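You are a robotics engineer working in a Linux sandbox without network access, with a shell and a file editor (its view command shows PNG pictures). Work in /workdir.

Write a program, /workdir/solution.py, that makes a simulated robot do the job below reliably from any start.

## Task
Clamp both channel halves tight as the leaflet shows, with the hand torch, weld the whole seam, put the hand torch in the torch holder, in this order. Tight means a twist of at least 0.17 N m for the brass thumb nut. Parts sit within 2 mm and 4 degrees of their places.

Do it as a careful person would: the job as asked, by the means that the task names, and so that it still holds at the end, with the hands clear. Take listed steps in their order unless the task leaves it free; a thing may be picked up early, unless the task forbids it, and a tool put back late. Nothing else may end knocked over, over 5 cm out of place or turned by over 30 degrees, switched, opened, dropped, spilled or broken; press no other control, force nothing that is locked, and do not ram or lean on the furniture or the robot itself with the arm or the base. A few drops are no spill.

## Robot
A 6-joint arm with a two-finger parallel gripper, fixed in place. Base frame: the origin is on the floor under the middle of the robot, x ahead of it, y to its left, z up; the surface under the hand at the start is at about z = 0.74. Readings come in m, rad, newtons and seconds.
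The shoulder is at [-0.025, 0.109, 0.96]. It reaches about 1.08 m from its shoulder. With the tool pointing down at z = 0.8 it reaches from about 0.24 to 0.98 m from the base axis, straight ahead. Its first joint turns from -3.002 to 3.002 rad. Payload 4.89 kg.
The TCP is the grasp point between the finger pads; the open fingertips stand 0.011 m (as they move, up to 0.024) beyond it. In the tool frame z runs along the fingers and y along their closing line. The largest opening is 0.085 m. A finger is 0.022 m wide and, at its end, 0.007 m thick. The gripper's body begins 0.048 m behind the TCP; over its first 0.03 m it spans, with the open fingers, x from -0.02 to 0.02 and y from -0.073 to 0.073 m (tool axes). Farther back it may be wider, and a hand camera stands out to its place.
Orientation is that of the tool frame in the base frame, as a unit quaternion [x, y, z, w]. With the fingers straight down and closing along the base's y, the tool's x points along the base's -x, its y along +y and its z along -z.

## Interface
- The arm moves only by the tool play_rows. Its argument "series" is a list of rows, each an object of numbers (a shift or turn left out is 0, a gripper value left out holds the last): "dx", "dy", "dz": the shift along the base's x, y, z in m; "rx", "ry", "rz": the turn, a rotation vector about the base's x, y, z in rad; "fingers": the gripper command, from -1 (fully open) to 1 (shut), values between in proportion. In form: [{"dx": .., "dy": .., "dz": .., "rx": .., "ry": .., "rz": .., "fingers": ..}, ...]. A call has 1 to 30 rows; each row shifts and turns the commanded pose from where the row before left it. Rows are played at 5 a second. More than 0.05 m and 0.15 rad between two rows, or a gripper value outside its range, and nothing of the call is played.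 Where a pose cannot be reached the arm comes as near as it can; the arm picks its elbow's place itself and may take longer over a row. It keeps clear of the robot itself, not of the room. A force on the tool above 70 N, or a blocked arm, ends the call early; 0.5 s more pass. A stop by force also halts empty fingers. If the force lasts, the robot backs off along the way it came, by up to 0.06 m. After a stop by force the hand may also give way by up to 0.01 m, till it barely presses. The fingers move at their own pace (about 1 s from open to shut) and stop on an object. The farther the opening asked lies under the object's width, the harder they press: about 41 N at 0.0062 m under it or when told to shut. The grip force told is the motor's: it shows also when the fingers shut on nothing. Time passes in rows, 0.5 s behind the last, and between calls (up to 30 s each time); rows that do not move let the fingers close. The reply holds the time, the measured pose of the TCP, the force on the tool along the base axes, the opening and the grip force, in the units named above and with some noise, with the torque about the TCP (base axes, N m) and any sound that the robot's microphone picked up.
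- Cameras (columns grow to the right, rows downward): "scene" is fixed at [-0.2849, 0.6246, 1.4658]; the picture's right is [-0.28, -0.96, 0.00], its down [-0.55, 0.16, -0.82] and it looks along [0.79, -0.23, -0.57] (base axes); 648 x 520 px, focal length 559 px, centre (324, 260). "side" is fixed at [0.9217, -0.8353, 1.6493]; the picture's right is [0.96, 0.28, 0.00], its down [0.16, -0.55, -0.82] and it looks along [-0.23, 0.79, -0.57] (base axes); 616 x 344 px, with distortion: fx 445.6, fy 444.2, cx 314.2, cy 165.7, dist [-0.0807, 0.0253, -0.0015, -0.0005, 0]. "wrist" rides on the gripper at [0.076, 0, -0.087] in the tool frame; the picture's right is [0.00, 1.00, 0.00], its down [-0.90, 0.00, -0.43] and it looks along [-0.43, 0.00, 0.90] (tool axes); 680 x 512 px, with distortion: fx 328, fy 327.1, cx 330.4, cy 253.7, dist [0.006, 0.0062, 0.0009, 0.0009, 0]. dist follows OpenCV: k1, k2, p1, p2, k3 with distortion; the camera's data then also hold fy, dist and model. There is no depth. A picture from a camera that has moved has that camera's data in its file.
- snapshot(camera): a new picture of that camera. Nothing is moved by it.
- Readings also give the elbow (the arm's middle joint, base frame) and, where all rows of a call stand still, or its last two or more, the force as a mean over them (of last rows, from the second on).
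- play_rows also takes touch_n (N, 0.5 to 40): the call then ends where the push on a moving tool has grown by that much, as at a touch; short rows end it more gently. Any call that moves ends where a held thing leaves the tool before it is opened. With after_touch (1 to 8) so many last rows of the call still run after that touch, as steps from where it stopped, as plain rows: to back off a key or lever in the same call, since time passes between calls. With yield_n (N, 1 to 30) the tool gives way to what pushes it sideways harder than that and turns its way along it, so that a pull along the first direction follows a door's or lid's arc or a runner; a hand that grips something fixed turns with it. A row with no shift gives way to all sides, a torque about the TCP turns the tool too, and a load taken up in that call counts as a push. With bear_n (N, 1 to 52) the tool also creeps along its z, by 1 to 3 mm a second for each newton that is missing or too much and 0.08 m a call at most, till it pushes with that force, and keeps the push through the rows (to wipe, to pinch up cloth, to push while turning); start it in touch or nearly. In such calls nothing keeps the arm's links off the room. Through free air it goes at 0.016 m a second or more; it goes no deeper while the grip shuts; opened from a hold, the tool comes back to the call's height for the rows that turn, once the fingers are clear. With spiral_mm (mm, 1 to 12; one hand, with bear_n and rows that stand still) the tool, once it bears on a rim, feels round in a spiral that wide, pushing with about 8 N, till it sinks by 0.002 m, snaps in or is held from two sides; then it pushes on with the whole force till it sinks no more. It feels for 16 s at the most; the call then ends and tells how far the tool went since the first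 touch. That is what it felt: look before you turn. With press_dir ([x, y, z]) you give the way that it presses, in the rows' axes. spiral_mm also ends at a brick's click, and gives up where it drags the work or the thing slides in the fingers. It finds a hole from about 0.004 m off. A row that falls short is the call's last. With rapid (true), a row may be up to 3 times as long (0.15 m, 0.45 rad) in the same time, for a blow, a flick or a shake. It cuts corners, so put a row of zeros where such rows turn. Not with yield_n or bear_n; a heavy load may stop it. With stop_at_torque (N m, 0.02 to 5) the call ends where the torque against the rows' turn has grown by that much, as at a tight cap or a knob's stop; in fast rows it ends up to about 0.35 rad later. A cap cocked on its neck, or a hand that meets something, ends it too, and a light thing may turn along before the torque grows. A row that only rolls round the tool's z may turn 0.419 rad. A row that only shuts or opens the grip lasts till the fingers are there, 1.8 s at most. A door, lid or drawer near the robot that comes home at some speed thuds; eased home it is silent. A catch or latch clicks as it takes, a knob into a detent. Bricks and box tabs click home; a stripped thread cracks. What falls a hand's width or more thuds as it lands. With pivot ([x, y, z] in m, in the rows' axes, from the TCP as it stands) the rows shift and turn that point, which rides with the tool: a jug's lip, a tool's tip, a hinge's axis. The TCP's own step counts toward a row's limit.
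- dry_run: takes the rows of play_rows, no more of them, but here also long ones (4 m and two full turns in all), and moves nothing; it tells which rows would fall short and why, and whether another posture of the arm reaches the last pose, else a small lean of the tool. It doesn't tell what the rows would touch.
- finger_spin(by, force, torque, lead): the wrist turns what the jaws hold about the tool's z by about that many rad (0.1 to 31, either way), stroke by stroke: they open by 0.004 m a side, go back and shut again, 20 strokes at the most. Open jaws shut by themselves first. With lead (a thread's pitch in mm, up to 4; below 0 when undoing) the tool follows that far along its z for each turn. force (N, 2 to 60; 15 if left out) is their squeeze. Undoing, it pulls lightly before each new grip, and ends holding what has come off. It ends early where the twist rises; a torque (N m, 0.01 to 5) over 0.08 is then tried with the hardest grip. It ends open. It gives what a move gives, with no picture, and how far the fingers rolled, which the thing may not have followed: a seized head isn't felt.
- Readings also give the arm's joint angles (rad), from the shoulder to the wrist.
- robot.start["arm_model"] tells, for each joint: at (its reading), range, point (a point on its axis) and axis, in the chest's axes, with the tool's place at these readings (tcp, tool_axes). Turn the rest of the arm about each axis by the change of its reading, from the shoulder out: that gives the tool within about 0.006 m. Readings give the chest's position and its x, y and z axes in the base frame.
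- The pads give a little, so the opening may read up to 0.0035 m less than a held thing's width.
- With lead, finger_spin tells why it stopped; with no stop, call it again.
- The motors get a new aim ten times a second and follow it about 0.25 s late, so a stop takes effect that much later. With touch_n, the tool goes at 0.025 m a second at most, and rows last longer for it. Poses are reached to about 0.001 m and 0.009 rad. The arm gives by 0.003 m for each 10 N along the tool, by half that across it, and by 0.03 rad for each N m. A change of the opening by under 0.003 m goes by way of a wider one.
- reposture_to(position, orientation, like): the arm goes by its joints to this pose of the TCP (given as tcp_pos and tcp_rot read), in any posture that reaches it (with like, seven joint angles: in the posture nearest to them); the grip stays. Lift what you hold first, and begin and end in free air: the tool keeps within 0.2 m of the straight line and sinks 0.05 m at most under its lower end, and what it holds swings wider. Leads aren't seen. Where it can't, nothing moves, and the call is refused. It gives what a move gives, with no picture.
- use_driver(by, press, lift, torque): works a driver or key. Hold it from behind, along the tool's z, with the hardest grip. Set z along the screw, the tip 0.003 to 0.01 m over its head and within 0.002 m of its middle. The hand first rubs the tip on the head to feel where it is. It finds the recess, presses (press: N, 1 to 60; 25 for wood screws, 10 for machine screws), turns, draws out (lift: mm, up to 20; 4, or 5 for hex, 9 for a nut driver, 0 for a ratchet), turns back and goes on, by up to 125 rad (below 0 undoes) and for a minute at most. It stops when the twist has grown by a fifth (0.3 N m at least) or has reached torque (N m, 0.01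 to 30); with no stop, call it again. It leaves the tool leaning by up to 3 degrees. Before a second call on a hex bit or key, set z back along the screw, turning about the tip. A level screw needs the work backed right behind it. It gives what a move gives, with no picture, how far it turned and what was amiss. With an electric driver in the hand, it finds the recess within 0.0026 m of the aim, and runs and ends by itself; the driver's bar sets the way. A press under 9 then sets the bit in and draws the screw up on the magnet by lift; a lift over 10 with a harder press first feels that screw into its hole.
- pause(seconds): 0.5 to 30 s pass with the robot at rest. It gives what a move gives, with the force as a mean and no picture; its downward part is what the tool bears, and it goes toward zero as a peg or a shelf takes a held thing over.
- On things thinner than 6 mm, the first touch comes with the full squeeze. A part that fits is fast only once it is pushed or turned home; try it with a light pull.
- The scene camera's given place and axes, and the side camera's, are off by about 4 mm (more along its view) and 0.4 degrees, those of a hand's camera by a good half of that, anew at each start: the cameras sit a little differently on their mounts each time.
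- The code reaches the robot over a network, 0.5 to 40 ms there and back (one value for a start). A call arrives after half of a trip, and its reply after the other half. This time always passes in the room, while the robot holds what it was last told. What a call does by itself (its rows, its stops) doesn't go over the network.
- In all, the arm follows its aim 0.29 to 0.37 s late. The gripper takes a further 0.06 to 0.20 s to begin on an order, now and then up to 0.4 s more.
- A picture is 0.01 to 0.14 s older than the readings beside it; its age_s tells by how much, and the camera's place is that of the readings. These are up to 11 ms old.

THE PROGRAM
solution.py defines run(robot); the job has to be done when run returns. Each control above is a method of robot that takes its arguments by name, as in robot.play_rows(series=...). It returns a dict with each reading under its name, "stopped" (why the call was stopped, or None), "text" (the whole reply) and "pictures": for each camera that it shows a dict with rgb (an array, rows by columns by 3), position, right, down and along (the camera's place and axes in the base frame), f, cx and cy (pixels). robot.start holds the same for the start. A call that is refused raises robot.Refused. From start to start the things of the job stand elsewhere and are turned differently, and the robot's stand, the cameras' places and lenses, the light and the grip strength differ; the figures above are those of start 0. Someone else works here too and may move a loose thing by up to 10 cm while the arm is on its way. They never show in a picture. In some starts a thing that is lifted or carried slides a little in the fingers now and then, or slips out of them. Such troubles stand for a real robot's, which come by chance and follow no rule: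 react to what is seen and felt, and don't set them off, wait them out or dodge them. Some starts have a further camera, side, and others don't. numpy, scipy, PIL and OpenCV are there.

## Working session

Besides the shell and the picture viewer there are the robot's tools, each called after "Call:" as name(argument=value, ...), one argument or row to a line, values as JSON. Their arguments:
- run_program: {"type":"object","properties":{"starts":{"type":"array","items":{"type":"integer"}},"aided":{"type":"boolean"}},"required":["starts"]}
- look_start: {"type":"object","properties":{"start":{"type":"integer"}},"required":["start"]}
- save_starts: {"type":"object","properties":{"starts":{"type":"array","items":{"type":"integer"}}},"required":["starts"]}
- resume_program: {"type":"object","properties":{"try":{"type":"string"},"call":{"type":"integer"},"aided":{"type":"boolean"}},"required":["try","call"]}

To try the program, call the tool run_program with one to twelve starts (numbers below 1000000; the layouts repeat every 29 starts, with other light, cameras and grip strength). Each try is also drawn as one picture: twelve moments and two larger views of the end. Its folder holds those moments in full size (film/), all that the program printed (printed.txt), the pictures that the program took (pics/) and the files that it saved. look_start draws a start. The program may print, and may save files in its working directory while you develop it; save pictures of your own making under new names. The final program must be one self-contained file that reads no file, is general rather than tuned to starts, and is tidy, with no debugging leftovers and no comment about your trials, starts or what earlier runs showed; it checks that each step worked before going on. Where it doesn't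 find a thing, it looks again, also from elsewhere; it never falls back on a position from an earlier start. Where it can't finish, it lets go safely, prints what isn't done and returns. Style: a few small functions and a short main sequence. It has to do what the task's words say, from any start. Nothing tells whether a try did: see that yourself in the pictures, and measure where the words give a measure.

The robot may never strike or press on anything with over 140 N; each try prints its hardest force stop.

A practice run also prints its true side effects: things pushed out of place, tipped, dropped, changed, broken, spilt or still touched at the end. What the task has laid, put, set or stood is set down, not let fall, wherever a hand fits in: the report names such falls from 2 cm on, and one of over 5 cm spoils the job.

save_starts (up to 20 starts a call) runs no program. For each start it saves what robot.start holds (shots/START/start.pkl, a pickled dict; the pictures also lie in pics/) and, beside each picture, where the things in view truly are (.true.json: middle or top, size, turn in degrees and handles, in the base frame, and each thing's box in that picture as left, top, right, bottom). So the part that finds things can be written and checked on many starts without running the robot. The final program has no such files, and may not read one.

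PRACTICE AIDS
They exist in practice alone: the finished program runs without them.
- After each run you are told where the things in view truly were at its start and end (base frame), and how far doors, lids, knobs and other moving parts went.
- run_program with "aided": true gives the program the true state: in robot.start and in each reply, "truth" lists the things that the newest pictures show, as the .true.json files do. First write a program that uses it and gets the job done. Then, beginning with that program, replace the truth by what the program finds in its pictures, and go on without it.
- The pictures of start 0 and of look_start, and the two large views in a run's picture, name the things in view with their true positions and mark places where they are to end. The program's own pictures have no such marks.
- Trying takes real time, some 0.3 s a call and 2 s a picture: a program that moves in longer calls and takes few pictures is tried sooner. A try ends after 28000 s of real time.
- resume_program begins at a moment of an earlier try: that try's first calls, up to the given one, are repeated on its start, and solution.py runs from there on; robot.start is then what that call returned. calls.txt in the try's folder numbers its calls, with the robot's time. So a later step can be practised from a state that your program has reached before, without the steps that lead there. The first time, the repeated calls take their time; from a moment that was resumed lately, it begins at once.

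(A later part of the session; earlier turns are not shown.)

```bash
cd /workdir && ls && wc -l src/* && cat src/a_geom.py src/b_view.py
```

```text
ba.py
base.py
dev.py
dl.py
ex1.py
ex2.py
geo.py
he4.npy
mont.py
ov.py
pics
runs
shots
solution.py
src
start0
summ.py
t1.py
t2.py
t3.py
tl.py
truthlib.py
v
  145 src/a_geom.py
  118 src/b_view.py
  164 src/c_fit.py
  207 src/d_arm.py
  139 src/e_parts.py
   44 src/x_collect.py
  817 total
"""Set up the seam jig as its leaflet shows, weld the seam and put the torch back.

Lengths are in mm. Poses are 4 x 4 matrices in the jig's frame: the origin is on the bench under
the jig's middle, x runs along the seam toward the torch holder, y away from the robot, z up.
"""
import itertools

import cv2
import numpy as np
from scipy.optimize import least_squares
from scipy.spatial.transform import Rotation


class Trouble(Exception):
    """A step did not work."""


# ---------------------------------------------------------------- geometry

def pose(at=(0, 0, 0), turn=(0, 0, 0)):
    m = np.eye(4)
    m[:3, :3] = Rotation.from_rotvec(np.array(turn, float)).as_matrix()
    m[:3, 3] = at
    return m


def shift(x=0, y=0, z=0):
    return pose((x, y, z))


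def spin(axis, degrees):
    return pose(turn=np.radians(degrees) * np.eye(3)["xyz".index(axis)])


inv = np.linalg.inv
norm = np.linalg.norm
DOWN = spin("y", 180)


def apply(m, points):
    return np.asarray(points, float) @ m[:3, :3].T + m[:3, 3]


def turn_of(m):
    return Rotation.from_matrix(m[:3, :3]).as_rotvec()


def heading(m):
    return np.degrees(np.arctan2(m[1, 0], m[0, 0]))


def wrap(degrees, period=360):
    return (degrees + period / 2) % period - period / 2


def box(x0, x1, y0, y1, z0, z1):
    """A box as its pose and half sizes."""
    return shift((x0 + x1) / 2, (y0 + y1) / 2, (z0 + z1) / 2), np.abs([x1 - x0, y1 - y0, z1 - z0]) / 2


def moved(m, boxes):
    return [(m @ where, half) for where, half in boxes]


def corners(boxes):
    signs = np.array(list(itertools.product((-1, 1), repeat=3)))
    return np.vstack([apply(where, signs * half) for where, half in boxes])


def skin(boxes, step):
    """Points on the boxes' faces."""
    points = []
    for where, half in boxes:
        axes = [np.linspace(-h, h, int(np.ceil(2 * h / step)) + 1) for h in half]
        grid = np.stack(np.meshgrid(*axes), -1).reshape(-1, 3)
        points.append(apply(where, grid[np.isclose(abs(grid), half).any(1)]))
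    return np.vstack(points)


def distance(points, boxes):
    """Each point's distance from the nearest box, negative inside."""
    best = np.full(len(points), 1e3)
    for where, half in boxes:
        out = abs((points - where[:3, 3]) @ where[:3, :3]) - half
        best = np.minimum(best, norm(np.maximum(out, 0), axis=1) + np.minimum(out.max(1), 0))
    return best


def hidden(points, eye, boxes):
    """Which points a box hides from the eye."""
    blocked = np.zeros(len(points), bool)
    for where, half in boxes:
        start = (points - where[:3, 3]) @ where[:3, :3]
        way = (eye - points) @ where[:3, :3] + 1e-9
        a, b = (-half - start) / way, (half - start) / way
        enter, leave = np.minimum(a, b).max(1), np.maximum(a, b).min(1)
        blocked |= (enter < leave) & (leave > 0) & (enter < 1)
    return blocked


# ---------------------------------------------------------------- the station and the hand

BENCH_HEIGHT = 740
PLATE_TOP = 15
PLATE = box(-140, 140, -85, 85, 0, PLATE_TOP)
SIGNS = [(1, 1), (1, -1), (-1, 1), (-1, -1)]
STUD_X, STUD_Y, STUD_TOP = 105, 23, 38
HOLE_X, HOLE_Y = 20, 62.15
STOP_RACK = box(175, 275, -100, 140, 0, 12)
JIG = ([box(-140, 140, -85, 85, 0, 5)]
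       + [box(20 * i, 140 * i, 10.3 * j, 85 * j, 0, PLATE_TOP) for i, j in SIGNS]
       + [box(-20, 20, 34 * j, 85 * j, 0, PLATE_TOP) for j in (1, -1)]
       + [box(100.5 * i, 140 * i, -11, 11, 0, PLATE_TOP) for i in (1, -1)])
FITTINGS = ([box(101 * i, 109 * i, 19 * j, 27 * j, 15, STUD_TOP) for i, j in SIGNS]
            + [box(86 * i, 91 * i, 41 * j, 47 * j, 15, 20) for i, j in SIGNS]
            + [box(121 * i, 131 * i, 66 * j, 76 * j, 15, 19) for i, j in SIGNS]
            + [box(220, 230, 15, 25, 12, 16), box(340, 350, -106, -96, 6, 10), box(340, 350, -10, 0, 6, 10)])
RACKS = [STOP_RACK, box(-346, -330, 46, 134, 0, 12), box(-228, -212, 46, 134, 0, 12),
         box(-330, -228, 79, 101, 0, 5), box(-65, -50, 111, 159, 0, 12), box(50, 65, 111, 159, 0, 12),
         box(-50, 50, 124, 146, 0, 5)]
HOLDER = [box(309, 381, -109, 74, 0, 6), box(323, 367, -94, -54, 0, 106), box(326, 364, 45, 65, 0, 133)]
TORCH_AT_REST = [box(327, 363, -90, -40, 103, 163), box(330, 360, -40, 70, 128, 158),
                 box(338, 352, 70, 125, 115, 151)]
ROOM = [box(310, 580, 222, 370, 0, 190), box(-900, 900, 365, 465, 0, 900),
        (shift(-370, 160, 0) @ spin("x", -26) @ shift(0, 40, 150), np.array([222, 40, 150]))]
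BENCH = box(-900, 900, -450, 400, -50, 0)
STATION = JIG + FITTINGS + RACKS + HOLDER + TORCH_AT_REST + ROOM
LENS = shift(75.5, 0, -87) @ spin("y", -25.5) @ spin("z", 90)


def tip_reach(opening):
    """How far the fingertips stand beyond the TCP."""
    return 11 + 57.15 * (np.sqrt(1 - (0.651 - (85 - opening) / 114.3) ** 2) - 0.759)


def finger_boxes(opening):
    h, e = opening / 2, tip_reach(opening)
    return [b for s in (1, -1) for b in (
        box(-11, 11, s * h, s * (h + 7.5), e - 42, e),
        box(-8, 8, s * (h + 7), s * (h + 13.5), e - 45, e - 6),
        box(-20, 20, s * (h - 2), s * (h + 31), e - 70, e - 42))]


PALM = [box(-20, 20, -66, 66, -105, -58), box(-36, 36, -38, 38, -290, -68), box(-70, -35, -28, 28, -135, -70)]
CAMERA_BODY = [box(58, 105, -22, 22, -128, -78), box(35, 70, -10, 10, -138, -105)]


# ---------------------------------------------------------------- pictures

class View:
    """A picture with its camera's model and its colour maps."""

    def __init__(self, picture, tool=None, opening=85):
        self.rgb = picture["rgb"].astype(np.float32)
        self.focal = np.array([picture["f"], picture.get("fy", picture["f"])])
        self.centre = np.array([picture["cx"], picture["cy"]])
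        self.dist = np.array(picture.get("dist", np.zeros(5)), float)
        axes = np.array([picture[k] for k in ("right", "down", "along")]).T
        self.told = pose(1000 * np.array(picture["position"]), Rotation.from_matrix(axes).as_rotvec())
        self.told_tool, self.opening = tool, opening
        bench = self.rgb[is_not_bench(self.rgb) < 0.1]
        self.gain = 150 / np.median(bench[:, 1]) if len(bench) > 3000 else 1.0
        self.place(np.eye(4), np.zeros(6))

    def place(self, frame, mount):
        """Put the camera into the given frame, with its mount's error taken out."""
        self.pose = inv(frame) @ self.told @ pose(mount[:3], mount[3:] / 100)
        self.eye = self.pose[:3, 3]
        self.hand = []
        if self.told_tool is not None:
            self.tool = inv(frame) @ self.told_tool
            self.hand = moved(self.tool, finger_boxes(self.opening) + PALM[:2])
        return self

    def project(self, points):
        q = (points - self.eye) @ self.pose[:3, :3]
        depth = np.maximum(q[..., 2], 1e-3)
        x, y = q[..., 0] / depth, q[..., 1] / depth
        r = x * x + y * y
        k1, k2, p1, p2, k3 = self.dist
        gain = 1 + r * (k1 + r * (k2 + r * k3))
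        bent = np.stack([x * gain + 2 * p1 * x * y + p2 * (r + 2 * x * x),
                         y * gain + p1 * (r + 2 * y * y) + 2 * p2 * x * y], -1)
        return np.clip(bent * self.focal + self.centre, -1e4, 1e4)

    def on_level(self, pixels, z):
        """Where the pixels' rays meet the height z."""
        matrix = np.array([[self.focal[0], 0, self.centre[0]], [0, self.focal[1], self.centre[1]], [0, 0, 1]])
        flat = cv2.undistortPoints(np.array(pixels, float).reshape(-1, 1, 2), matrix, self.dist)[:, 0]
        rays = np.c_[flat, np.ones(len(flat))] @ self.pose[:3, :3].T
        return self.eye + rays * ((z - self.eye[2]) / np.minimum(rays[:, 2], -1e-3))[:, None]

    def sees(self, points, boxes=(), border=4):
        pixels = self.project(points)
        inside = ((pixels > border) & (pixels < np.array(self.rgb.shape[1::-1]) - 1 - border)).all(1)
        return inside & ~hidden(points, self.eye, self.hand + list(boxes))


def sample(image, pixels):
    pixels = pixels.astype(np.float32)
    return cv2.remap(image, pixels[..., 0], pixels[..., 1], cv2.INTER_LINEAR)


def ramp(value, low, high):
    return np.clip((value - low) / (high - low), 0, 1)


def chroma(rgb):
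    return np.moveaxis(rgb / (rgb.sum(-1, keepdims=True) + 12), -1, 0)


def is_not_bench(rgb):
    red, green, blue = chroma(rgb)
    return np.maximum(1 - ramp(green - red, 0.04, 0.2), ramp(blue - green, 0.09, 0.15))


def is_blue(rgb):
    red, green, blue = chroma(rgb)
    return ramp(blue - green - 0.25 * np.maximum(green - red, 0), 0.03, 0.14)


def is_copper(rgb):
    red, green, blue = chroma(rgb)
    return ramp(red - green, 0.05, 0.17) * ramp(red - green - 0.8 * (green - blue), -0.02, 0.06)


def is_yellow(rgb):
    red, green, blue = chroma(rgb)
    return ramp(green - blue, 0.02, 0.12) * ramp(green - blue - 0.8 * (red - green), -0.03, 0.03)


def is_steel(rgb):
    red, green, blue = chroma(rgb)
    return ((1 - ramp(blue - red, 0.06, 0.24)) * (1 - ramp(red - blue, 0.03, 0.08))
            * ramp(rgb[..., 2], 50, 105))


def spot_jig(view):
    """The jig's rough pose in the view's frame, and how well the plate and its rack match."""
    step, half = 5, 80
    xs, ys = np.arange(-700, 1500, step), np.arange(-1400, 1400, step)
    grid = np.stack(np.broadcast_arrays(xs[None], ys[:, None], PLATE_TOP), -1).astype(float)
    seen = view.sees(grid.reshape(-1, 3)).reshape(grid.shape[:2])
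    rgb = sample(view.rgb, view.project(grid))
    red, green, blue = chroma(rgb)
    teal = ramp(np.minimum(green, blue) - red, 0.08, 0.16) * seen
    light = rgb[..., 1] / np.median(rgb[..., 1][teal > 0.5]) if teal.max() > 0.5 else teal
    dull = (1 - teal) * seen * (1 - ramp(light, 0.9, 1.2))
    maps = [teal, dull * ramp(light, 0.25, 0.4), dull * (1 - ramp(light, 0.3, 0.5))]
    cells = np.arange(-half, half + 1) * step
    cells = np.stack(np.broadcast_arrays(cells[None], cells[:, None], 0), -1).reshape(-1, 3)
    best = (-1, None)
    for yaw in range(0, 360, 3):
        local = apply(spin("z", -yaw), cells)
        plate, rack = distance(local, [PLATE]), distance(local, [STOP_RACK])
        rim = np.minimum(plate, rack)
        zones = [(rim > 8) & (rim < 28), plate <= 0, rack <= 0]
        score = sum(share * cv2.filter2D(m.astype(np.float32), -1, (z / z.sum()).reshape(2 * half + 1, -1))
                    for share, m, z in zip((0.5, 0.3, 0.2), maps, zones))
        row, column = np.unravel_index(score.argmax(), score.shape)
        if score.max() > best[0]:
            best = (score.max(), shift(xs[column], ys[row]) @ spin("z", yaw))
    return best
```

```bash
cd /workdir && cat src/c_fit.py src/d_arm.py
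```

```text
# ---------------------------------------------------------------- fitting shapes to pictures

def prism(profile, z0, z1, step=3.0, where=np.eye(4), rims_only=False):
    """Points on a prism's edges, as rows of: place, tangent, the two faces' normals, sharpness."""
    profile, up = np.c_[np.array(profile, float), np.zeros(len(profile))], np.array([0, 0, 1.0])
    ways = np.roll(profile, -1, 0) - profile
    normals = np.cross(ways, up) / norm(ways, axis=1)[:, None]
    rows = []

    def edge(start, way, first, second):
        count = max(1, round(norm(way) / step))
        sharp = np.full(3, float(first @ second < 0.7 or rims_only))
        rows.extend([start + way * (i + 0.5) / count, way / norm(way), first, second, sharp] for i in range(count))

    for start, way, normal, before in zip(profile, ways, normals, np.roll(normals, 1, 0)):
        edge(start + z1 * up, way, up, up if rims_only else normal)
        edge(start + z0 * up, way, -up, -up if rims_only else normal)
        if not rims_only:
            edge(start + z0 * up, (z1 - z0) * up, normal, before)
    rows = np.array(rows)
    rows[:, :4] = rows[:, :4] @ where[:3, :3].T
    rows[:, 0] += where[:3, 3]
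    return rows


def oblong(x, y):
    return [(-x, -y), (x, -y), (x, y), (-x, y)]


def circle(radius, x=0, y=0, count=20):
    angles = np.arange(count) * 2 * np.pi / count
    return np.c_[x + radius * np.cos(angles), y + radius * np.sin(angles)]


def drum(radius, z0, z1):
    """Boxes that together fill a cylinder."""
    return [moved(spin("z", a), [box(-0.965 * radius, 0.965 * radius, -0.26 * radius, 0.26 * radius, z0, z1)])[0]
            for a in range(0, 180, 30)]


class Shape:
    """A thing's edges, the boxes that fill it and a test for its colour."""

    def __init__(self, name, edges, solids, colour, count=1, footprint=None, rests=(np.eye(4),)):
        self.name, self.edges, self.solids, self.colour = name, np.vstack(edges), solids, colour
        self.count, self.footprint, self.rests = count, footprint, rests
        self.points = skin(solids, 6)


def visible_edges(view, shape, where, others):
    """The edge points that the view shows, their normals in the picture and which lie on the outline."""
    local = shape.edges[:, 0]
    place = apply(where, local)
    tangent, first, second = (shape.edges[:, i] @ where[:3, :3].T for i in (1, 2, 3))
    sight = (view.eye - place) / norm(view.eye - place, axis=1)[:, None]
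    fronts = ((first * sight).sum(1) > 0).astype(int) + ((second * sight).sum(1) > 0)
    own = moved(where, shape.solids)
    out = np.cross(tangent, sight)
    keep = ((fronts == 1) | ((fronts == 2) & (shape.edges[:, 4, 0] > 0))) & (norm(out, axis=1) > 0.3)
    out *= (np.where((out * (first + second)).sum(1) < 0, -1, 1) / (norm(out, axis=1) + 1e-9))[:, None]
    keep &= view.sees(place + 0.4 * (first + second), own + list(others))
    keep &= ~hidden(place + 2.5 * out, view.eye, view.hand) & ~hidden(place - 2.5 * out, view.eye, view.hand)
    local, place, tangent, out, sight, fronts = (a[keep] for a in (local, place, tangent, out, sight, fronts))
    outline = (fronts == 1) & ~hidden(place + out - 300 * sight, view.eye, own)
    pixels = view.project(place)
    along = view.project(place + 0.1 * tangent) - pixels
    normal = along[:, ::-1] * (1, -1) / (norm(along, axis=1)[:, None] + 1e-9)
    normal *= np.where(((view.project(place + 0.1 * out) - pixels) * normal).sum(1) < 0, -1, 1)[:, None]
    return local, pixels, normal, outline


def match_edges(view, shape, where, reach, by_colour, others=()):
    """For each visible edge point: the picture's nearest fitting edge, and how clear it is."""
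    local, pixels, normal, outline = visible_edges(view, shape, where, others)
    if by_colour:
        local, pixels, normal = local[outline], pixels[outline], normal[outline]
    if not len(local):
        return local, pixels, normal, np.zeros(0)
    steps = np.arange(-reach - 1, reach + 1.01, 0.25)
    profile = sample(view.rgb, pixels[:, None] + steps[None, :, None] * normal[:, None])
    if by_colour:
        share = shape.colour(profile * view.gain)
        slope = np.maximum(share[:, :-8] - share[:, 8:], 0) / 0.6
        slope = cv2.blur(slope, (5, 1))
    else:
        slope = norm(profile[:, 2:-6] - profile[:, 6:-2], axis=2) / 16
    steps = steps[4:-4]
    best = (slope * np.exp(-0.5 * (steps / reach) ** 2)).argmax(1).clip(1, len(steps) - 2)
    left, peak, right = (slope[np.arange(len(best)), best + i] for i in (-1, 0, 1))
    fine = np.clip(0.5 * (right - left) / np.maximum(2 * peak - left - right, 1e-6), -2, 2)
    found = pixels + (steps[best] + 0.25 * fine)[:, None] * normal
    return local, found, normal, np.minimum(peak, 1) * (abs(steps[best]) < reach - 0.4)


def misfit(view, where, match):
    local, found, normal, weight = match
    return weight * ((view.project(apply(where, local)) - found) * normal).sum(1)


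def solve(errors, looseness, soft):
    """The numbers that make the errors small, with little regard for outliers."""
    def damped(x):
        e = errors(x)
        return np.r_[np.sign(e) * soft * np.sqrt(np.log1p((e / soft) ** 2)), x / looseness]
    return least_squares(damped, np.zeros(len(looseness)), max_nfev=12).x


def nudged(where, x):
    """The pose shifted by x[:3] and turned by x[3:] degrees about its own origin, in the frame's axes."""
    return shift(*(where[:3, 3] + x[:3])) @ pose(turn=np.radians(x[3:])) @ shift(*-where[:3, 3]) @ where


FREE = np.array([30, 30, 10, 10, 10, 30.0])
SLIDING = np.array([30, 30, 3, 0.001, 0.001, 30.0])
LEVEL = np.array([30, 30, 0.01, 0.001, 0.001, 30.0])
SEARCH = [(14, True), (8, True), (4, True), (2.5, True), (2, False), (1.5, False)]


def fit(shape, where, views, looseness=LEVEL, others=(), passes=SEARCH):
    """The pose at which the shape's edges lie on the pictures' edges."""
    for reach, by_colour in passes:
        matches = [match_edges(view, shape, where, reach, by_colour, others) for view in views]
        where = nudged(where, solve(
            lambda x: np.concatenate([misfit(v, nudged(where, x), m) for v, m in zip(views, matches)]),
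            looseness, reach / 4))
    return where


def agreement(shape, where, views, others=()):
    """The share of the shape's visible outline that the pictures confirm, and the number of points."""
    hits = []
    for view in views:
        local, found, normal, weight = match_edges(view, shape, where, 3, True, others)
        off = abs(misfit(view, where, (local, found, normal, 1)))
        hits.append((weight > 0.4) * (1 - ramp(off, 1, 2)))
    hits = np.concatenate(hits)
    return hits.sum() / (len(hits) + 3), len(hits)


CROSS = [(100.5, -10.3), (100.5, 10.3), (20, 10.3), (20, 34), (-20, 34), (-20, 10.3)]
JIG_SHAPE = Shape("jig", [prism(oblong(140, 85), 0, PLATE_TOP, 5)]
                  + [prism(p, 0, PLATE_TOP, 3, rims_only=True) for p in
                     [CROSS + [(-x, -y) for x, y in CROSS]] + [circle(4, HOLE_X * i, HOLE_Y * j) for i, j in SIGNS]],
                  [PLATE], is_not_bench)


def calibrate(views, frame, mount, passes):
    """The jig's frame and the error of the camera's mount that best explain all views of the jig."""
    looseness = np.array([30, 30, 0.3, 0.05, 0.05, 10, 4, 4, 8, 0.5, 0.5, 0.5])
    for reach, by_colour in passes:
        matches = [match_edges(v.place(frame, mount), JIG_SHAPE, np.eye(4), reach, by_colour, FITTINGS[:4])
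                   for v in views]

        def errors(x):
            placed = [v.place(nudged(frame, x[:6]), mount + x[6:]) for v in views]
            return np.concatenate([misfit(v, np.eye(4), m) for v, m in zip(placed, matches)])

        x = solve(errors, looseness, reach / 4)
        frame, mount = nudged(frame, x[:6]), mount + x[6:]
    for view in views:
        view.place(frame, mount)
    return frame, mount


# ---------------------------------------------------------------- the arm

def hand_pose(at, yaw, lean=(0, 0, 0)):
    """The tool pointing down with its camera behind the given heading, then leaned by a rotation vector."""
    return pose(at, lean) @ spin("z", yaw) @ DOWN


def yaw_and_lean(tool):
    axis = np.cross((0, 0, -1), tool[:3, 2])
    lean = axis / (norm(axis) + 1e-12) * np.arctan2(norm(axis), -tool[2, 2])
    return heading(pose(turn=-lean) @ tool @ DOWN), lean


class Arm:
    """The robot's controls, in the jig's frame."""

    def __init__(self, robot):
        self.robot, self.reply = robot, robot.start
        self.frame, self.mount = shift(z=BENCH_HEIGHT), np.zeros(6)
        model = robot.start["arm_model"]
        joints, side = 1000 * np.array(model["point"]), np.array(model["axis"][1])
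        flat = joints - np.outer(joints @ side, side)
        self.root = 1000 * np.array(robot.start["chest position"]) + joints[0]
        self.offset = (joints[6] - joints[0]) @ side
        self.upper, self.fore = norm(flat[3] - flat[1]), norm(flat[4] - flat[3])
        self.flange = abs((1000 * np.array(model["tcp"]) - joints[5]) @ model["axis"][6])
        self.wrist = abs((joints[6] - joints[4]) @ model["axis"][5])
        self.load = []

    @property
    def pose(self):
        reading = pose(1000 * np.array(self.reply["tcp_pos"]), Rotation.from_quat(self.reply["tcp_rot"]).as_rotvec())
        return inv(self.frame) @ reading

    @property
    def opening(self):
        return 1000 * self.reply["gripper_width"]

    @property
    def force(self):
        return np.array(self.reply.get("mean force", self.reply["contact_force"])) @ self.frame[:3, :3]

    def bearing(self, point):
        """The direction from the robot to a point, in degrees."""
        way = point - apply(inv(self.frame), self.root)
        return np.degrees(np.arctan2(way[1], way[0]))

    def links(self, tool, spare=6):
        """Points along the wrist and forearm at this pose, or None where it is out of reach."""
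        tool = self.frame @ tool
        centre = tool[:3, 3] - self.flange * tool[:3, 2] - self.root
        if norm(centre[:2]) < 280:
            return None
        swing = np.arctan2(centre[1], centre[0]) - np.arcsin(self.offset / norm(centre[:2]))
        ahead, side = spin("z", np.degrees(swing))[:3, :2].T
        axis = np.cross(tool[:3, 2], side)
        if norm(axis) < 0.35:
            return None
        axis /= norm(axis)
        joint = centre - self.wrist * axis
        out, up = joint @ ahead, joint[2]
        span = np.hypot(out, up)
        if not 260 < span < self.upper + self.fore - spare or axis @ tool[:3, 0] > np.cos(np.radians(9)):
            return None
        rise = np.arctan2(up, out) + np.arccos((span ** 2 + self.upper ** 2 - self.fore ** 2) / (2 * span * self.upper))
        elbow = self.upper * (np.cos(rise) * ahead + (0, 0, np.sin(rise)))
        points = np.vstack([np.linspace(centre, joint, 3), np.linspace(joint - self.offset * side, elbow, 6)])
        return apply(inv(self.frame), self.root + points)

    def play(self, rows, **options):
        self.reply = self.robot.play_rows(series=rows, **options)
        return self.reply["stopped"]

    def rows(self, poses, rest=0):
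        poses = [self.frame @ p for p in poses]
        steps = [np.r_[(b[:3, 3] - a[:3, 3]) / 1000, turn_of(b @ inv(a))] for a, b in zip(poses, poses[1:])]
        return [dict(zip(("dx", "dy", "dz", "rx", "ry", "rz"), map(float, s))) for s in steps + [np.zeros(6)] * rest]

    def line(self, start, goal, step=40, turn=7.5):
        """Poses along a straight line, turning the way that the last joint allows."""
        ends = []
        for tool in (start, goal):
            yaw, lean = yaw_and_lean(tool)
            middle = self.bearing(tool[:3, 3]) - 10
            ends.append(np.r_[tool[:3, 3], middle + wrap(yaw - middle), lean])
        change = ends[1] - ends[0]
        if abs(wrap(change[3])) < 20:
            change[3] = wrap(change[3])
        count = int(max(norm(change[:3]) / step, (abs(change[3]) + np.degrees(norm(change[4:]))) / turn)) + 1
        return [hand_pose(v[:3], v[3], v[4:]) for v in ends[0] + np.outer(np.arange(1, count + 1) / count, change)]

    def follow(self, poses, rest=0, opening=None, **options):
        """Play a path from the measured pose on. Returns why it was stopped, if it was."""
        rows = self.rows([self.pose] + poses, rest)
        if opening is not None:
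            rows[0]["fingers"] = float(1 - 2 * opening / 85)
        for i in range(0, len(rows), 30):
            if self.play(rows[i:i + 30], **options):
                return self.reply["stopped"]
        return None

    def move(self, goal, step=40, **options):
        return self.follow(self.line(self.pose, goal, step), **options)

    def look(self):
        view = View(self.robot.snapshot(camera="wrist")["pictures"]["wrist"], self.frame @ self.pose, self.opening)
        return view.place(self.frame, self.mount)


def hand_points(opening, step=8):
    return np.vstack([skin(finger_boxes(opening)[i::3], s) for i, s in enumerate((step / 2, step, 1.5 * step))]
                     + [skin(PALM + CAMERA_BODY, 2 * step)])


def near(boxes, point, radius):
    return [b for b in boxes if distance(point[None], [b])[0] < radius]


def room_at(arm, tool, points, boxes, spare=6):
    """The least gap between the boxes and the arm with these points in its hand; -1000 out of reach."""
    links = arm.links(tool, spare)
    if links is None:
        return -1000
    placed = apply(tool, points)
    low, high = placed.min(0), placed.max(0)
    close = near(boxes, (low + high) / 2, norm(high - low) / 2 + 30)
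    return min(distance(placed, close).min(), distance(links, ROOM + TORCH_AT_REST[:2] + [BENCH]).min() - 70)


def travel(arm, goal, boxes, opening=None, rest=0):
    """Go to a pose through free air: up, across and down, no higher than need be."""
    start = arm.pose
    points = np.vstack([hand_points(max(arm.opening, opening or 0), 16)] + [skin([b], 12) for b in arm.load])
    hub = apply(inv(arm.frame), arm.root) * 0.25

    def room(tool):
        return room_at(arm, tool, points, boxes + [BENCH], 0)

    for detour, height in itertools.product((0, 0.3, 0.6), (0, 70, 100, 140, 190, 240, 290, 330)):
        ways = [shift(z=max(0, height - p[2, 3])) @ p for p in (start, goal)]
        if detour:
            ways[1:1] = [shift(*(detour * (hub - p[:3, 3]) * (1, 1, 0))) @ p for p in ways]
        needs = [min(12, room(start) - 1)] + [12] * (len(ways) - 1) + [min(12, room(goal) - 1)]
        legs = [leg for leg in zip([start] + ways, ways + [goal], needs) if not np.allclose(leg[0], leg[1])]
        if all(room(p) > max(need, -100) for a, b, need in legs for p in arm.line(a, b, 20)):
            if arm.follow([p for a, b, _ in legs for p in arm.line(a, b)] or [goal], rest, opening):
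                raise Trouble(f"stopped on the way: {arm.reply['stopped']}")
            return
    raise Trouble("no free way")


def viewpoint(arm, points, boxes, slant, span, yaws=range(0, 360, 30)):
    """The handiest free pose from which the camera sees the points from this far and this obliquely."""
    target, now = points.mean(0), arm.pose
    hand, fingers = hand_points(85, 16), finger_boxes(85) + PALM[:2]
    outward = spin("z", arm.bearing(target))[:3, 1]
    options = []
    for yaw, tilt, extra, aslant in itertools.product(yaws, (0, 12, 24), (0, 50, 110), (0, 12, -12)):
        ray = spin("z", yaw) @ spin("y", 90 - slant - aslant)
        eye = target - (span + extra) * ray[:3, 0]
        tool = hand_pose(eye, yaw, -np.radians(tilt) * outward) @ shift(*-LENS[:3, 3])
        local = apply(inv(tool @ LENS), points)
        seen = ((abs(local[:, :2] / local[:, 2:]) < (0.93, 0.7)).all(1)
                & ~hidden(points, eye, moved(tool, fingers) + near(boxes, (target + eye) / 2, span)))
        turning = abs(wrap(yaw - arm.bearing(target)) - wrap(yaw_and_lean(now)[0] - arm.bearing(now[:3, 3])))
        options.append((400 * (1 - seen.mean()) + tilt + 0.5 * extra + abs(aslant) + 0.15 * turning, len(options), tool))
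    for _, _, tool in sorted(options):
        if arm.links(tool, 15) is not None and room_at(arm, tool, hand, boxes + [BENCH]) > 18:
            return tool
    raise Trouble("no place to look from")


def look_from(arm, tool, boxes):
    travel(arm, tool, boxes, opening=85, rest=3)
    return arm.look()


def camera_at(arm, x, y, z, yaw=90, tilt=0):
    """The pose that puts the camera here, drawn toward the robot as far as the reach demands."""
    lean = spin("z", yaw)[:3, 1] * -np.radians(tilt)
    back = -spin("z", arm.bearing(np.array([x, y, z])))[:3, 0]
    for pull in sorted(range(-150, 400, 10), key=abs):
        tool = hand_pose((x, y, z) + pull * back, yaw, lean) @ shift(*-LENS[:3, 3])
        if arm.links(tool, 15) is not None:
            return tool
    raise Trouble("no place to look from")


CLUTTER = [box(-600, 600, -400, 365, 0, 50)]


def find_jig(arm):
    """Move the working frame onto the jig and calibrate the hand's camera on it. Returns the views."""
    score, where = spot_jig(View(arm.robot.snapshot(camera="scene")["pictures"]["scene"]).place(arm.frame, np.zeros(6)))
    arm.frame = arm.frame @ where
    boxes = STATION + CLUTTER
    views = [look_from(arm, camera_at(arm, 60, -100, 370), boxes)]
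    score, where = spot_jig(views[0])
    print("jig", score, where[:2, 3], heading(where))
    arm.frame, arm.mount = calibrate(views, arm.frame @ where, arm.mount, SEARCH[:4])
    for x, y, z, yaw, tilt in ((90, -60, 230, 90, 0), (90, 0, 230, 180, 0), (0, -160, 230, 90, 25),
                               (-90, -60, 230, 90, 0), (-90, 0, 230, 0, 0)):
        views.append(look_from(arm, camera_at(arm, x, y, z, yaw, tilt), boxes))
    arm.frame, arm.mount = calibrate(views, arm.frame, np.zeros(6), SEARCH + SEARCH[-1:])
    return views
```

```bash
cd /workdir && cat src/e_parts.py src/x_collect.py dl.py tl.py t3.py truthlib.py mont.py
```

```text
# ---------------------------------------------------------------- the loose parts

SHEET = 2.0
ALONG_X = spin("z", 90) @ spin("x", 90)
L_PROFILE = [(-27.5, -16), (27.5, -16), (27.5, 16), (27.5 - SHEET, 16), (27.5 - SHEET, SHEET - 16), (-27.5, SHEET - 16)]
COPPER = Shape("copper backing bar", [prism(oblong(100, 10), -5, 5)], [box(-100, 100, -10, 10, -5, 5)],
               is_copper, 1, (200, 20, 16), [np.eye(4), spin("x", 90)])
BAR = Shape("hold-down bar", [prism(oblong(120, 11), -6, 6)]
            + [prism(circle(4.7, x), -6, 6, rims_only=True) for x in (STUD_X, -STUD_X)],
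            [box(-120, 120, -11, 11, -6, 6)], is_blue, 2, (240, 22, 12), [np.eye(4), spin("x", 90)])
STOP = Shape("side stop", [prism(oblong(30, 7), -7.5, 7.5, 1.5)],
             [box(-30, 30, -7, 7, -7.5, 7.5), box(17, 23, -3, 3, -15.5, -7.5), box(-23, -17, -3, 3, -15.5, -7.5)],
             is_yellow, 2, (60, 14, 16))
HALF = Shape("channel half", [prism(L_PROFILE, -85, 85, where=ALONG_X)],
             [box(-85, 85, -27.5, 27.5, -16, SHEET - 16), box(-85, 85, 27.5 - SHEET, 27.5, -16, 16)],
             is_steel, 2, (170, 55, 3), [np.eye(4), spin("z", 180)])
NUT = Shape("thumb nut", [prism(circle(10.6, count=32), -2.6, 8.6, 1.5), prism(circle(7.5, count=24), -9, -3, 1.5),
                          prism(circle(4, count=24), -9, 9, rims_only=True)],
            drum(10.6, -2.6, 8.6) + drum(7.5, -9, -2), is_yellow, 4, (21, 21, 13),
            [np.eye(4), spin("x", 180)] + [spin("z", a) @ spin("y", 90) for a in range(0, 360, 45)])
KINDS = (COPPER, BAR, HALF, STOP, NUT)


class Part:
    def __init__(self, shape, where):
        self.shape, self.where, self.placed = shape, where, False

    @property
    def boxes(self):
        return moved(self.where, self.shape.solids)

    @property
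    def at(self):
        return self.where[:3, 3]


def boxes_of(parts, but=None):
    return [b for part in parts if part is not but for b in part.boxes]


def covered(view, boxes, grow):
    """A mask of the picture's pixels that the boxes cover."""
    mask = np.zeros(view.rgb.shape[:2], np.uint8)
    for one in boxes:
        points = skin([one], max(one[1]) / 4)
        local = apply(inv(view.pose), points)
        points = points[(local[:, 2] > 5) & (norm(local[:, :2], axis=1) < 2.5 * local[:, 2])]
        if len(points) > 2:
            cv2.fillConvexPoly(mask, cv2.convexHull(view.project(points).round().astype(np.int32)), 1)
    return cv2.dilate(mask, np.ones((2 * grow + 1, 2 * grow + 1), np.uint8)) > 0


CELL = 2.0
GRID = np.stack(np.meshgrid(np.arange(-580, 580, CELL), np.arange(-420, 360, CELL)), -1)
SCREENS = ROOM + TORCH_AT_REST + HOLDER[1:]


def evidence(shape, views, known):
    """A map of the bench: how much the views show the shape's colour where no known part explains it."""
    total, weight = np.zeros(GRID.shape[:2]), np.zeros(GRID.shape[:2])
    points = np.dstack([GRID, np.full(GRID.shape[:2], shape.footprint[2])])
    for view in views:
        usable = ~covered(view, view.hand + SCREENS, 3)
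        share = shape.colour(view.rgb * view.gain) * usable * ~covered(view, boxes_of(known), 2)
        looks = sample(np.dstack([share, usable]).astype(np.float32), view.project(points))
        nearness = (300 / norm(points - view.eye, axis=2)) ** 4
        total += looks[..., 0] * nearness
        weight += looks[..., 1] * nearness
    return (total / (weight + 0.02)).astype(np.float32)


def best_spot(shape, shown):
    """Where the shape's footprint best fits the map: the match, and a level pose."""
    length, width, height = shape.footprint
    count, _, stats, _ = cv2.connectedComponentsWithStats((shown > 0.4).astype(np.uint8))
    size = int(length / 2 / CELL) + 6
    cells = np.stack(np.meshgrid(*[np.arange(-size, size + 1) * CELL] * 2), -1)
    best = (0, None)
    for yaw in range(0, 180, 180 if length == width else max(3, 500 // length)):
        gap = (abs(cells @ spin("z", yaw)[:2, :2]) - (length / 2, width / 2)).max(-1)
        inside, rim = gap <= 0, (gap > 3) & (gap < 9)
        kernel = inside / inside.sum() - 0.6 * rim / rim.sum()
        for x, y, w, h, area in stats[1:]:
            if area * CELL ** 2 > 0.25 * length * width:
                score = cv2.filter2D(shown[y:y + h, x:x + w], -1, kernel, borderType=cv2.BORDER_CONSTANT)
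                row, column = np.unravel_index(score.argmax(), score.shape)
                if score.max() > best[0]:
                    best = (score.max(), shift(*GRID[y + row, x + column], height) @ spin("z", yaw))
    return best


def settled(shape, where):
    """The pose let down on to what the station has under it."""
    points = apply(where, shape.points)
    floor = np.zeros(len(points))
    for place, half in JIG + RACKS + HOLDER[:1]:
        over = (abs(points[:, :2] - place[:2, 3]) < half[:2] - 4).all(1)
        floor[over] = np.maximum(floor[over], place[2, 3] + half[2])
    return shift(z=(floor - points[:, 2]).max()) @ where


def best_views(views, shape, where, others, most):
    points = apply(where, shape.points[::5])
    worth = [v.sees(points, others).mean() ** 2 / norm(v.eye - where[:3, 3]) for v in views]
    return [views[i] for i in np.argsort(worth)[::-1][:most] if worth[i] > 0]


def identify(shape, spot, views, parts):
    """Try each way that the shape can rest at this spot. Returns the best one's agreement and pose."""
    others = SCREENS + near(boxes_of(parts), spot[:3, 3], 150)
    views = best_views(views, shape, spot, others, 4)
    tried = []
    for rest in shape.rests if views else ():
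        where = fit(shape, settled(shape, spot @ rest), views, SLIDING, others, SEARCH[1:4])
        tried.append((agreement(shape, where, views, others)[0], len(tried), where))
    score, _, where = max(tried, default=(0, 0, spot))
    if score > 0.2:
        where = fit(shape, where, views, FREE, others, SEARCH[2:])
    return agreement(shape, where, views, others)[0] if views else 0, where


def discover(parts, views, kinds=KINDS):
    """Add the parts that the views show and the list lacks."""
    for shape in kinds:
        if sum(p.shape is shape for p in parts) >= shape.count:
            continue
        shown = evidence(shape, views, [p for p in parts if p.shape.colour is shape.colour])
        for _ in range(shape.count + 2):
            match, spot = best_spot(shape, shown)
            if match < 0.3 or sum(p.shape is shape for p in parts) >= shape.count:
                break
            score, where = identify(shape, spot, views, parts)
            print("   ", shape.name, round(match, 2), round(score, 2), spot[:2, 3])
            if score > 0.45:
                parts.append(Part(shape, where))
            gap = (abs((GRID - spot[:2, 3]) @ spot[:2, :2]) - np.array(shape.footprint[:2]) / 2).max(-1)
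            shown[gap < 3] = 0

import pickle
LOG=[]
_look=Arm.look
TAG=['']
def look(self):
    rep=self.robot.snapshot(camera="wrist"); pic=rep["pictures"]["wrist"]
    d={k:v for k,v in pic.items() if k!='rgb'}; d['png']=cv2.imencode('.png',pic['rgb'])[1]
    LOG.append(dict(pic=d,tool=self.frame@self.pose,opening=self.opening,truth=rep.get('truth'),tag=TAG[0]))
    if rep.get('truth'): self.truth=rep['truth']
    return View(pic,self.frame@self.pose,self.opening).place(self.frame,self.mount)
Arm.look=look
def run(robot):
    np.set_printoptions(precision=2,suppress=True,linewidth=200)
    arm=Arm(robot)
    print(arm.root,arm.offset,arm.upper,arm.fore,arm.wrist,arm.flange)
    TAG[0]='calib'
    try:
        find_jig(arm)
        print(arm.frame[:3,3],heading(arm.frame),arm.mount)
        boxes=STATION+CLUTTER
        TAG[0]='survey'
        for x,y in ((-300,-70),(-300,-300),(0,-300),(0,30),(220,-20),(250,-260),(450,-200),(450,-40)):
            t=camera_at(arm,x,y,350)
            look_from(arm,t,boxes); 
        things=list(robot.start['truth'])
        for L in LOG:
            for t in L['truth']:
                if 'centre' in t and not any(t['name']==u['name'] and norm(np.subtract(t['centre'],u['centre']))<.01 for u in things): things.append(t)
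        things=[t for t in things if t['name'].split()[-1] in('nut','stop','half','bar')]
        things.sort(key=lambda t:-apply(inv(arm.frame),1e3*np.array(t['centre']))[0])
        for t in things:
            m=inv(arm.frame)@pose(1e3*np.array(t['centre']))@spin('z',t['yaw']); s=500*np.array(t['size'])
            pts=apply(m,skin([box(-s[0],s[0],-s[1],s[1],s[2]-4,s[2])],10))
            kind=t['name'].split()[-1]; TAG[0]=(kind,m[:3,3].copy())
            for slant,span in {'nut':[(10,150),(42,180)],'stop':[(20,170)]}.get(kind,[(20,230)]):
                try:
                    v=viewpoint(arm,pts,STATION,slant,span); v=shift(z=max(0,65-v[2,3]))@v; look_from(arm,v,STATION+[box(-600,600,-400,365,0,35)])
                except Trouble as e: print('TROUBLE',e,TAG[0])
        g=arm.pose@shift(5,5,-10)
        for i in range(6):
            arm.move(g); e=inv(g)@arm.pose; print('corr',e[:3,3],np.degrees(turn_of(e)),arm.reply['joint angles'])
    finally:
        pickle.dump(dict(log=LOG,frame=arm.frame,mount=arm.mount),open('log.pkl','wb'))
import pickle,glob,cv2,numpy as np
def load(D,run):
    d=pickle.load(open(run+'/log.pkl','rb')); vs=[]
    for L in d['log']:
        p=dict(L['pic']); p['rgb']=cv2.imdecode(p['png'],1)
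        v=D.View(p,L['tool'],L['opening']).place(d['frame'],d['mount']); v.tag=L['tag']; v.truth=L['truth']; vs.append(v)
    return d,vs
def bgr(v): return v.rgb[:,:,::-1].astype(np.uint8).copy()
import numpy as np
def things(D,d,vs):
    out=[]
    for v in vs[::-1]:
        for t in v.truth or []:
            if 'centre' in t and 'size' in t and not any(t['name']==u['name'] and np.linalg.norm(np.subtract(t['centre'],u['centre']))<.01 for u in out):
                t=dict(t); t['m']=D.inv(d['frame'])@D.pose(1e3*np.array(t['centre']))@D.spin('z',t['yaw']); out.append(t)
    return out
import dev as D; from dev import *; from dl import *; from tl import *
import time,sys
np.set_printoptions(precision=1,suppress=True,linewidth=200)
key={'copper':COPPER,'blue':BAR,'steel':HALF,'side':STOP,'brass':NUT}
for run in ['runs/005_start13','runs/005_start2']+sorted(glob.glob('runs/006_*')):
    d,vs=load(D,run); T=things(D,d,vs[:14]); parts=[]; t0=time.time()
    discover(parts,vs[:14]); print(run,len(parts),round(time.time()-t0,1))
    for t in T:
        sh=key.get(t['name'].split()[0])
        if not sh: continue
        c=[p for p in parts if p.shape is sh]
        if not c: print('MISSING',t['name']); continue
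        p=min(c,key=lambda p:norm(p.at-t['m'][:3,3]))
        e=p.at-t['m'][:3,3]-(0,0,4*(sh is STOP)); tilt=np.degrees(np.arccos(p.where[2,2]))
        print(f"  {sh.name:20s}",t['m'][:3,3],e,f"yaw {wrap(heading(p.where)-heading(t['m']),360 if sh is HALF else 180):.1f}" if sh is not NUT else '',f"tilt {tilt:.1f} / {t['tilt']}")
import json,pickle,glob,numpy as np
def truth(s):
    T={}
    for f in glob.glob(f'/workdir/shots/{s}/pics/*.true.json'):
        for t in json.load(open(f))['things']:
            T[(t['name'],tuple(t.get('centre',t.get('top'))))]=t
    return [T[k] for k in sorted(T)]
def start(s): return pickle.load(open(f'/workdir/shots/{s}/start.pkl','rb'))
import sys, cv2, numpy as np
def mont(files,out,cols,scale=1.0):
    ims=[cv2.imread(f) for f in files]
    h=max(i.shape[0] for i in ims); w=max(i.shape[1] for i in ims)
    rows=(len(ims)+cols-1)//cols
    M=np.zeros((rows*h,cols*w,3),np.uint8)
    for k,i in enumerate(ims):
        cv2.putText(i,files[k][-34:],(4,14),0,0.45,(0,255,255),1)
        M[k//cols*h:k//cols*h+i.shape[0],k%cols*w:k%cols*w+i.shape[1]]=i
    if scale!=1: M=cv2.resize(M,None,fx=scale,fy=scale,interpolation=cv2.INTER_AREA if scale<1 else cv2.INTER_CUBIC)
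    cv2.imwrite(out,M)
if __name__=='__main__':
    mont(sys.argv[4:],sys.argv[1],int(sys.argv[2]),float(sys.argv[3]))
```

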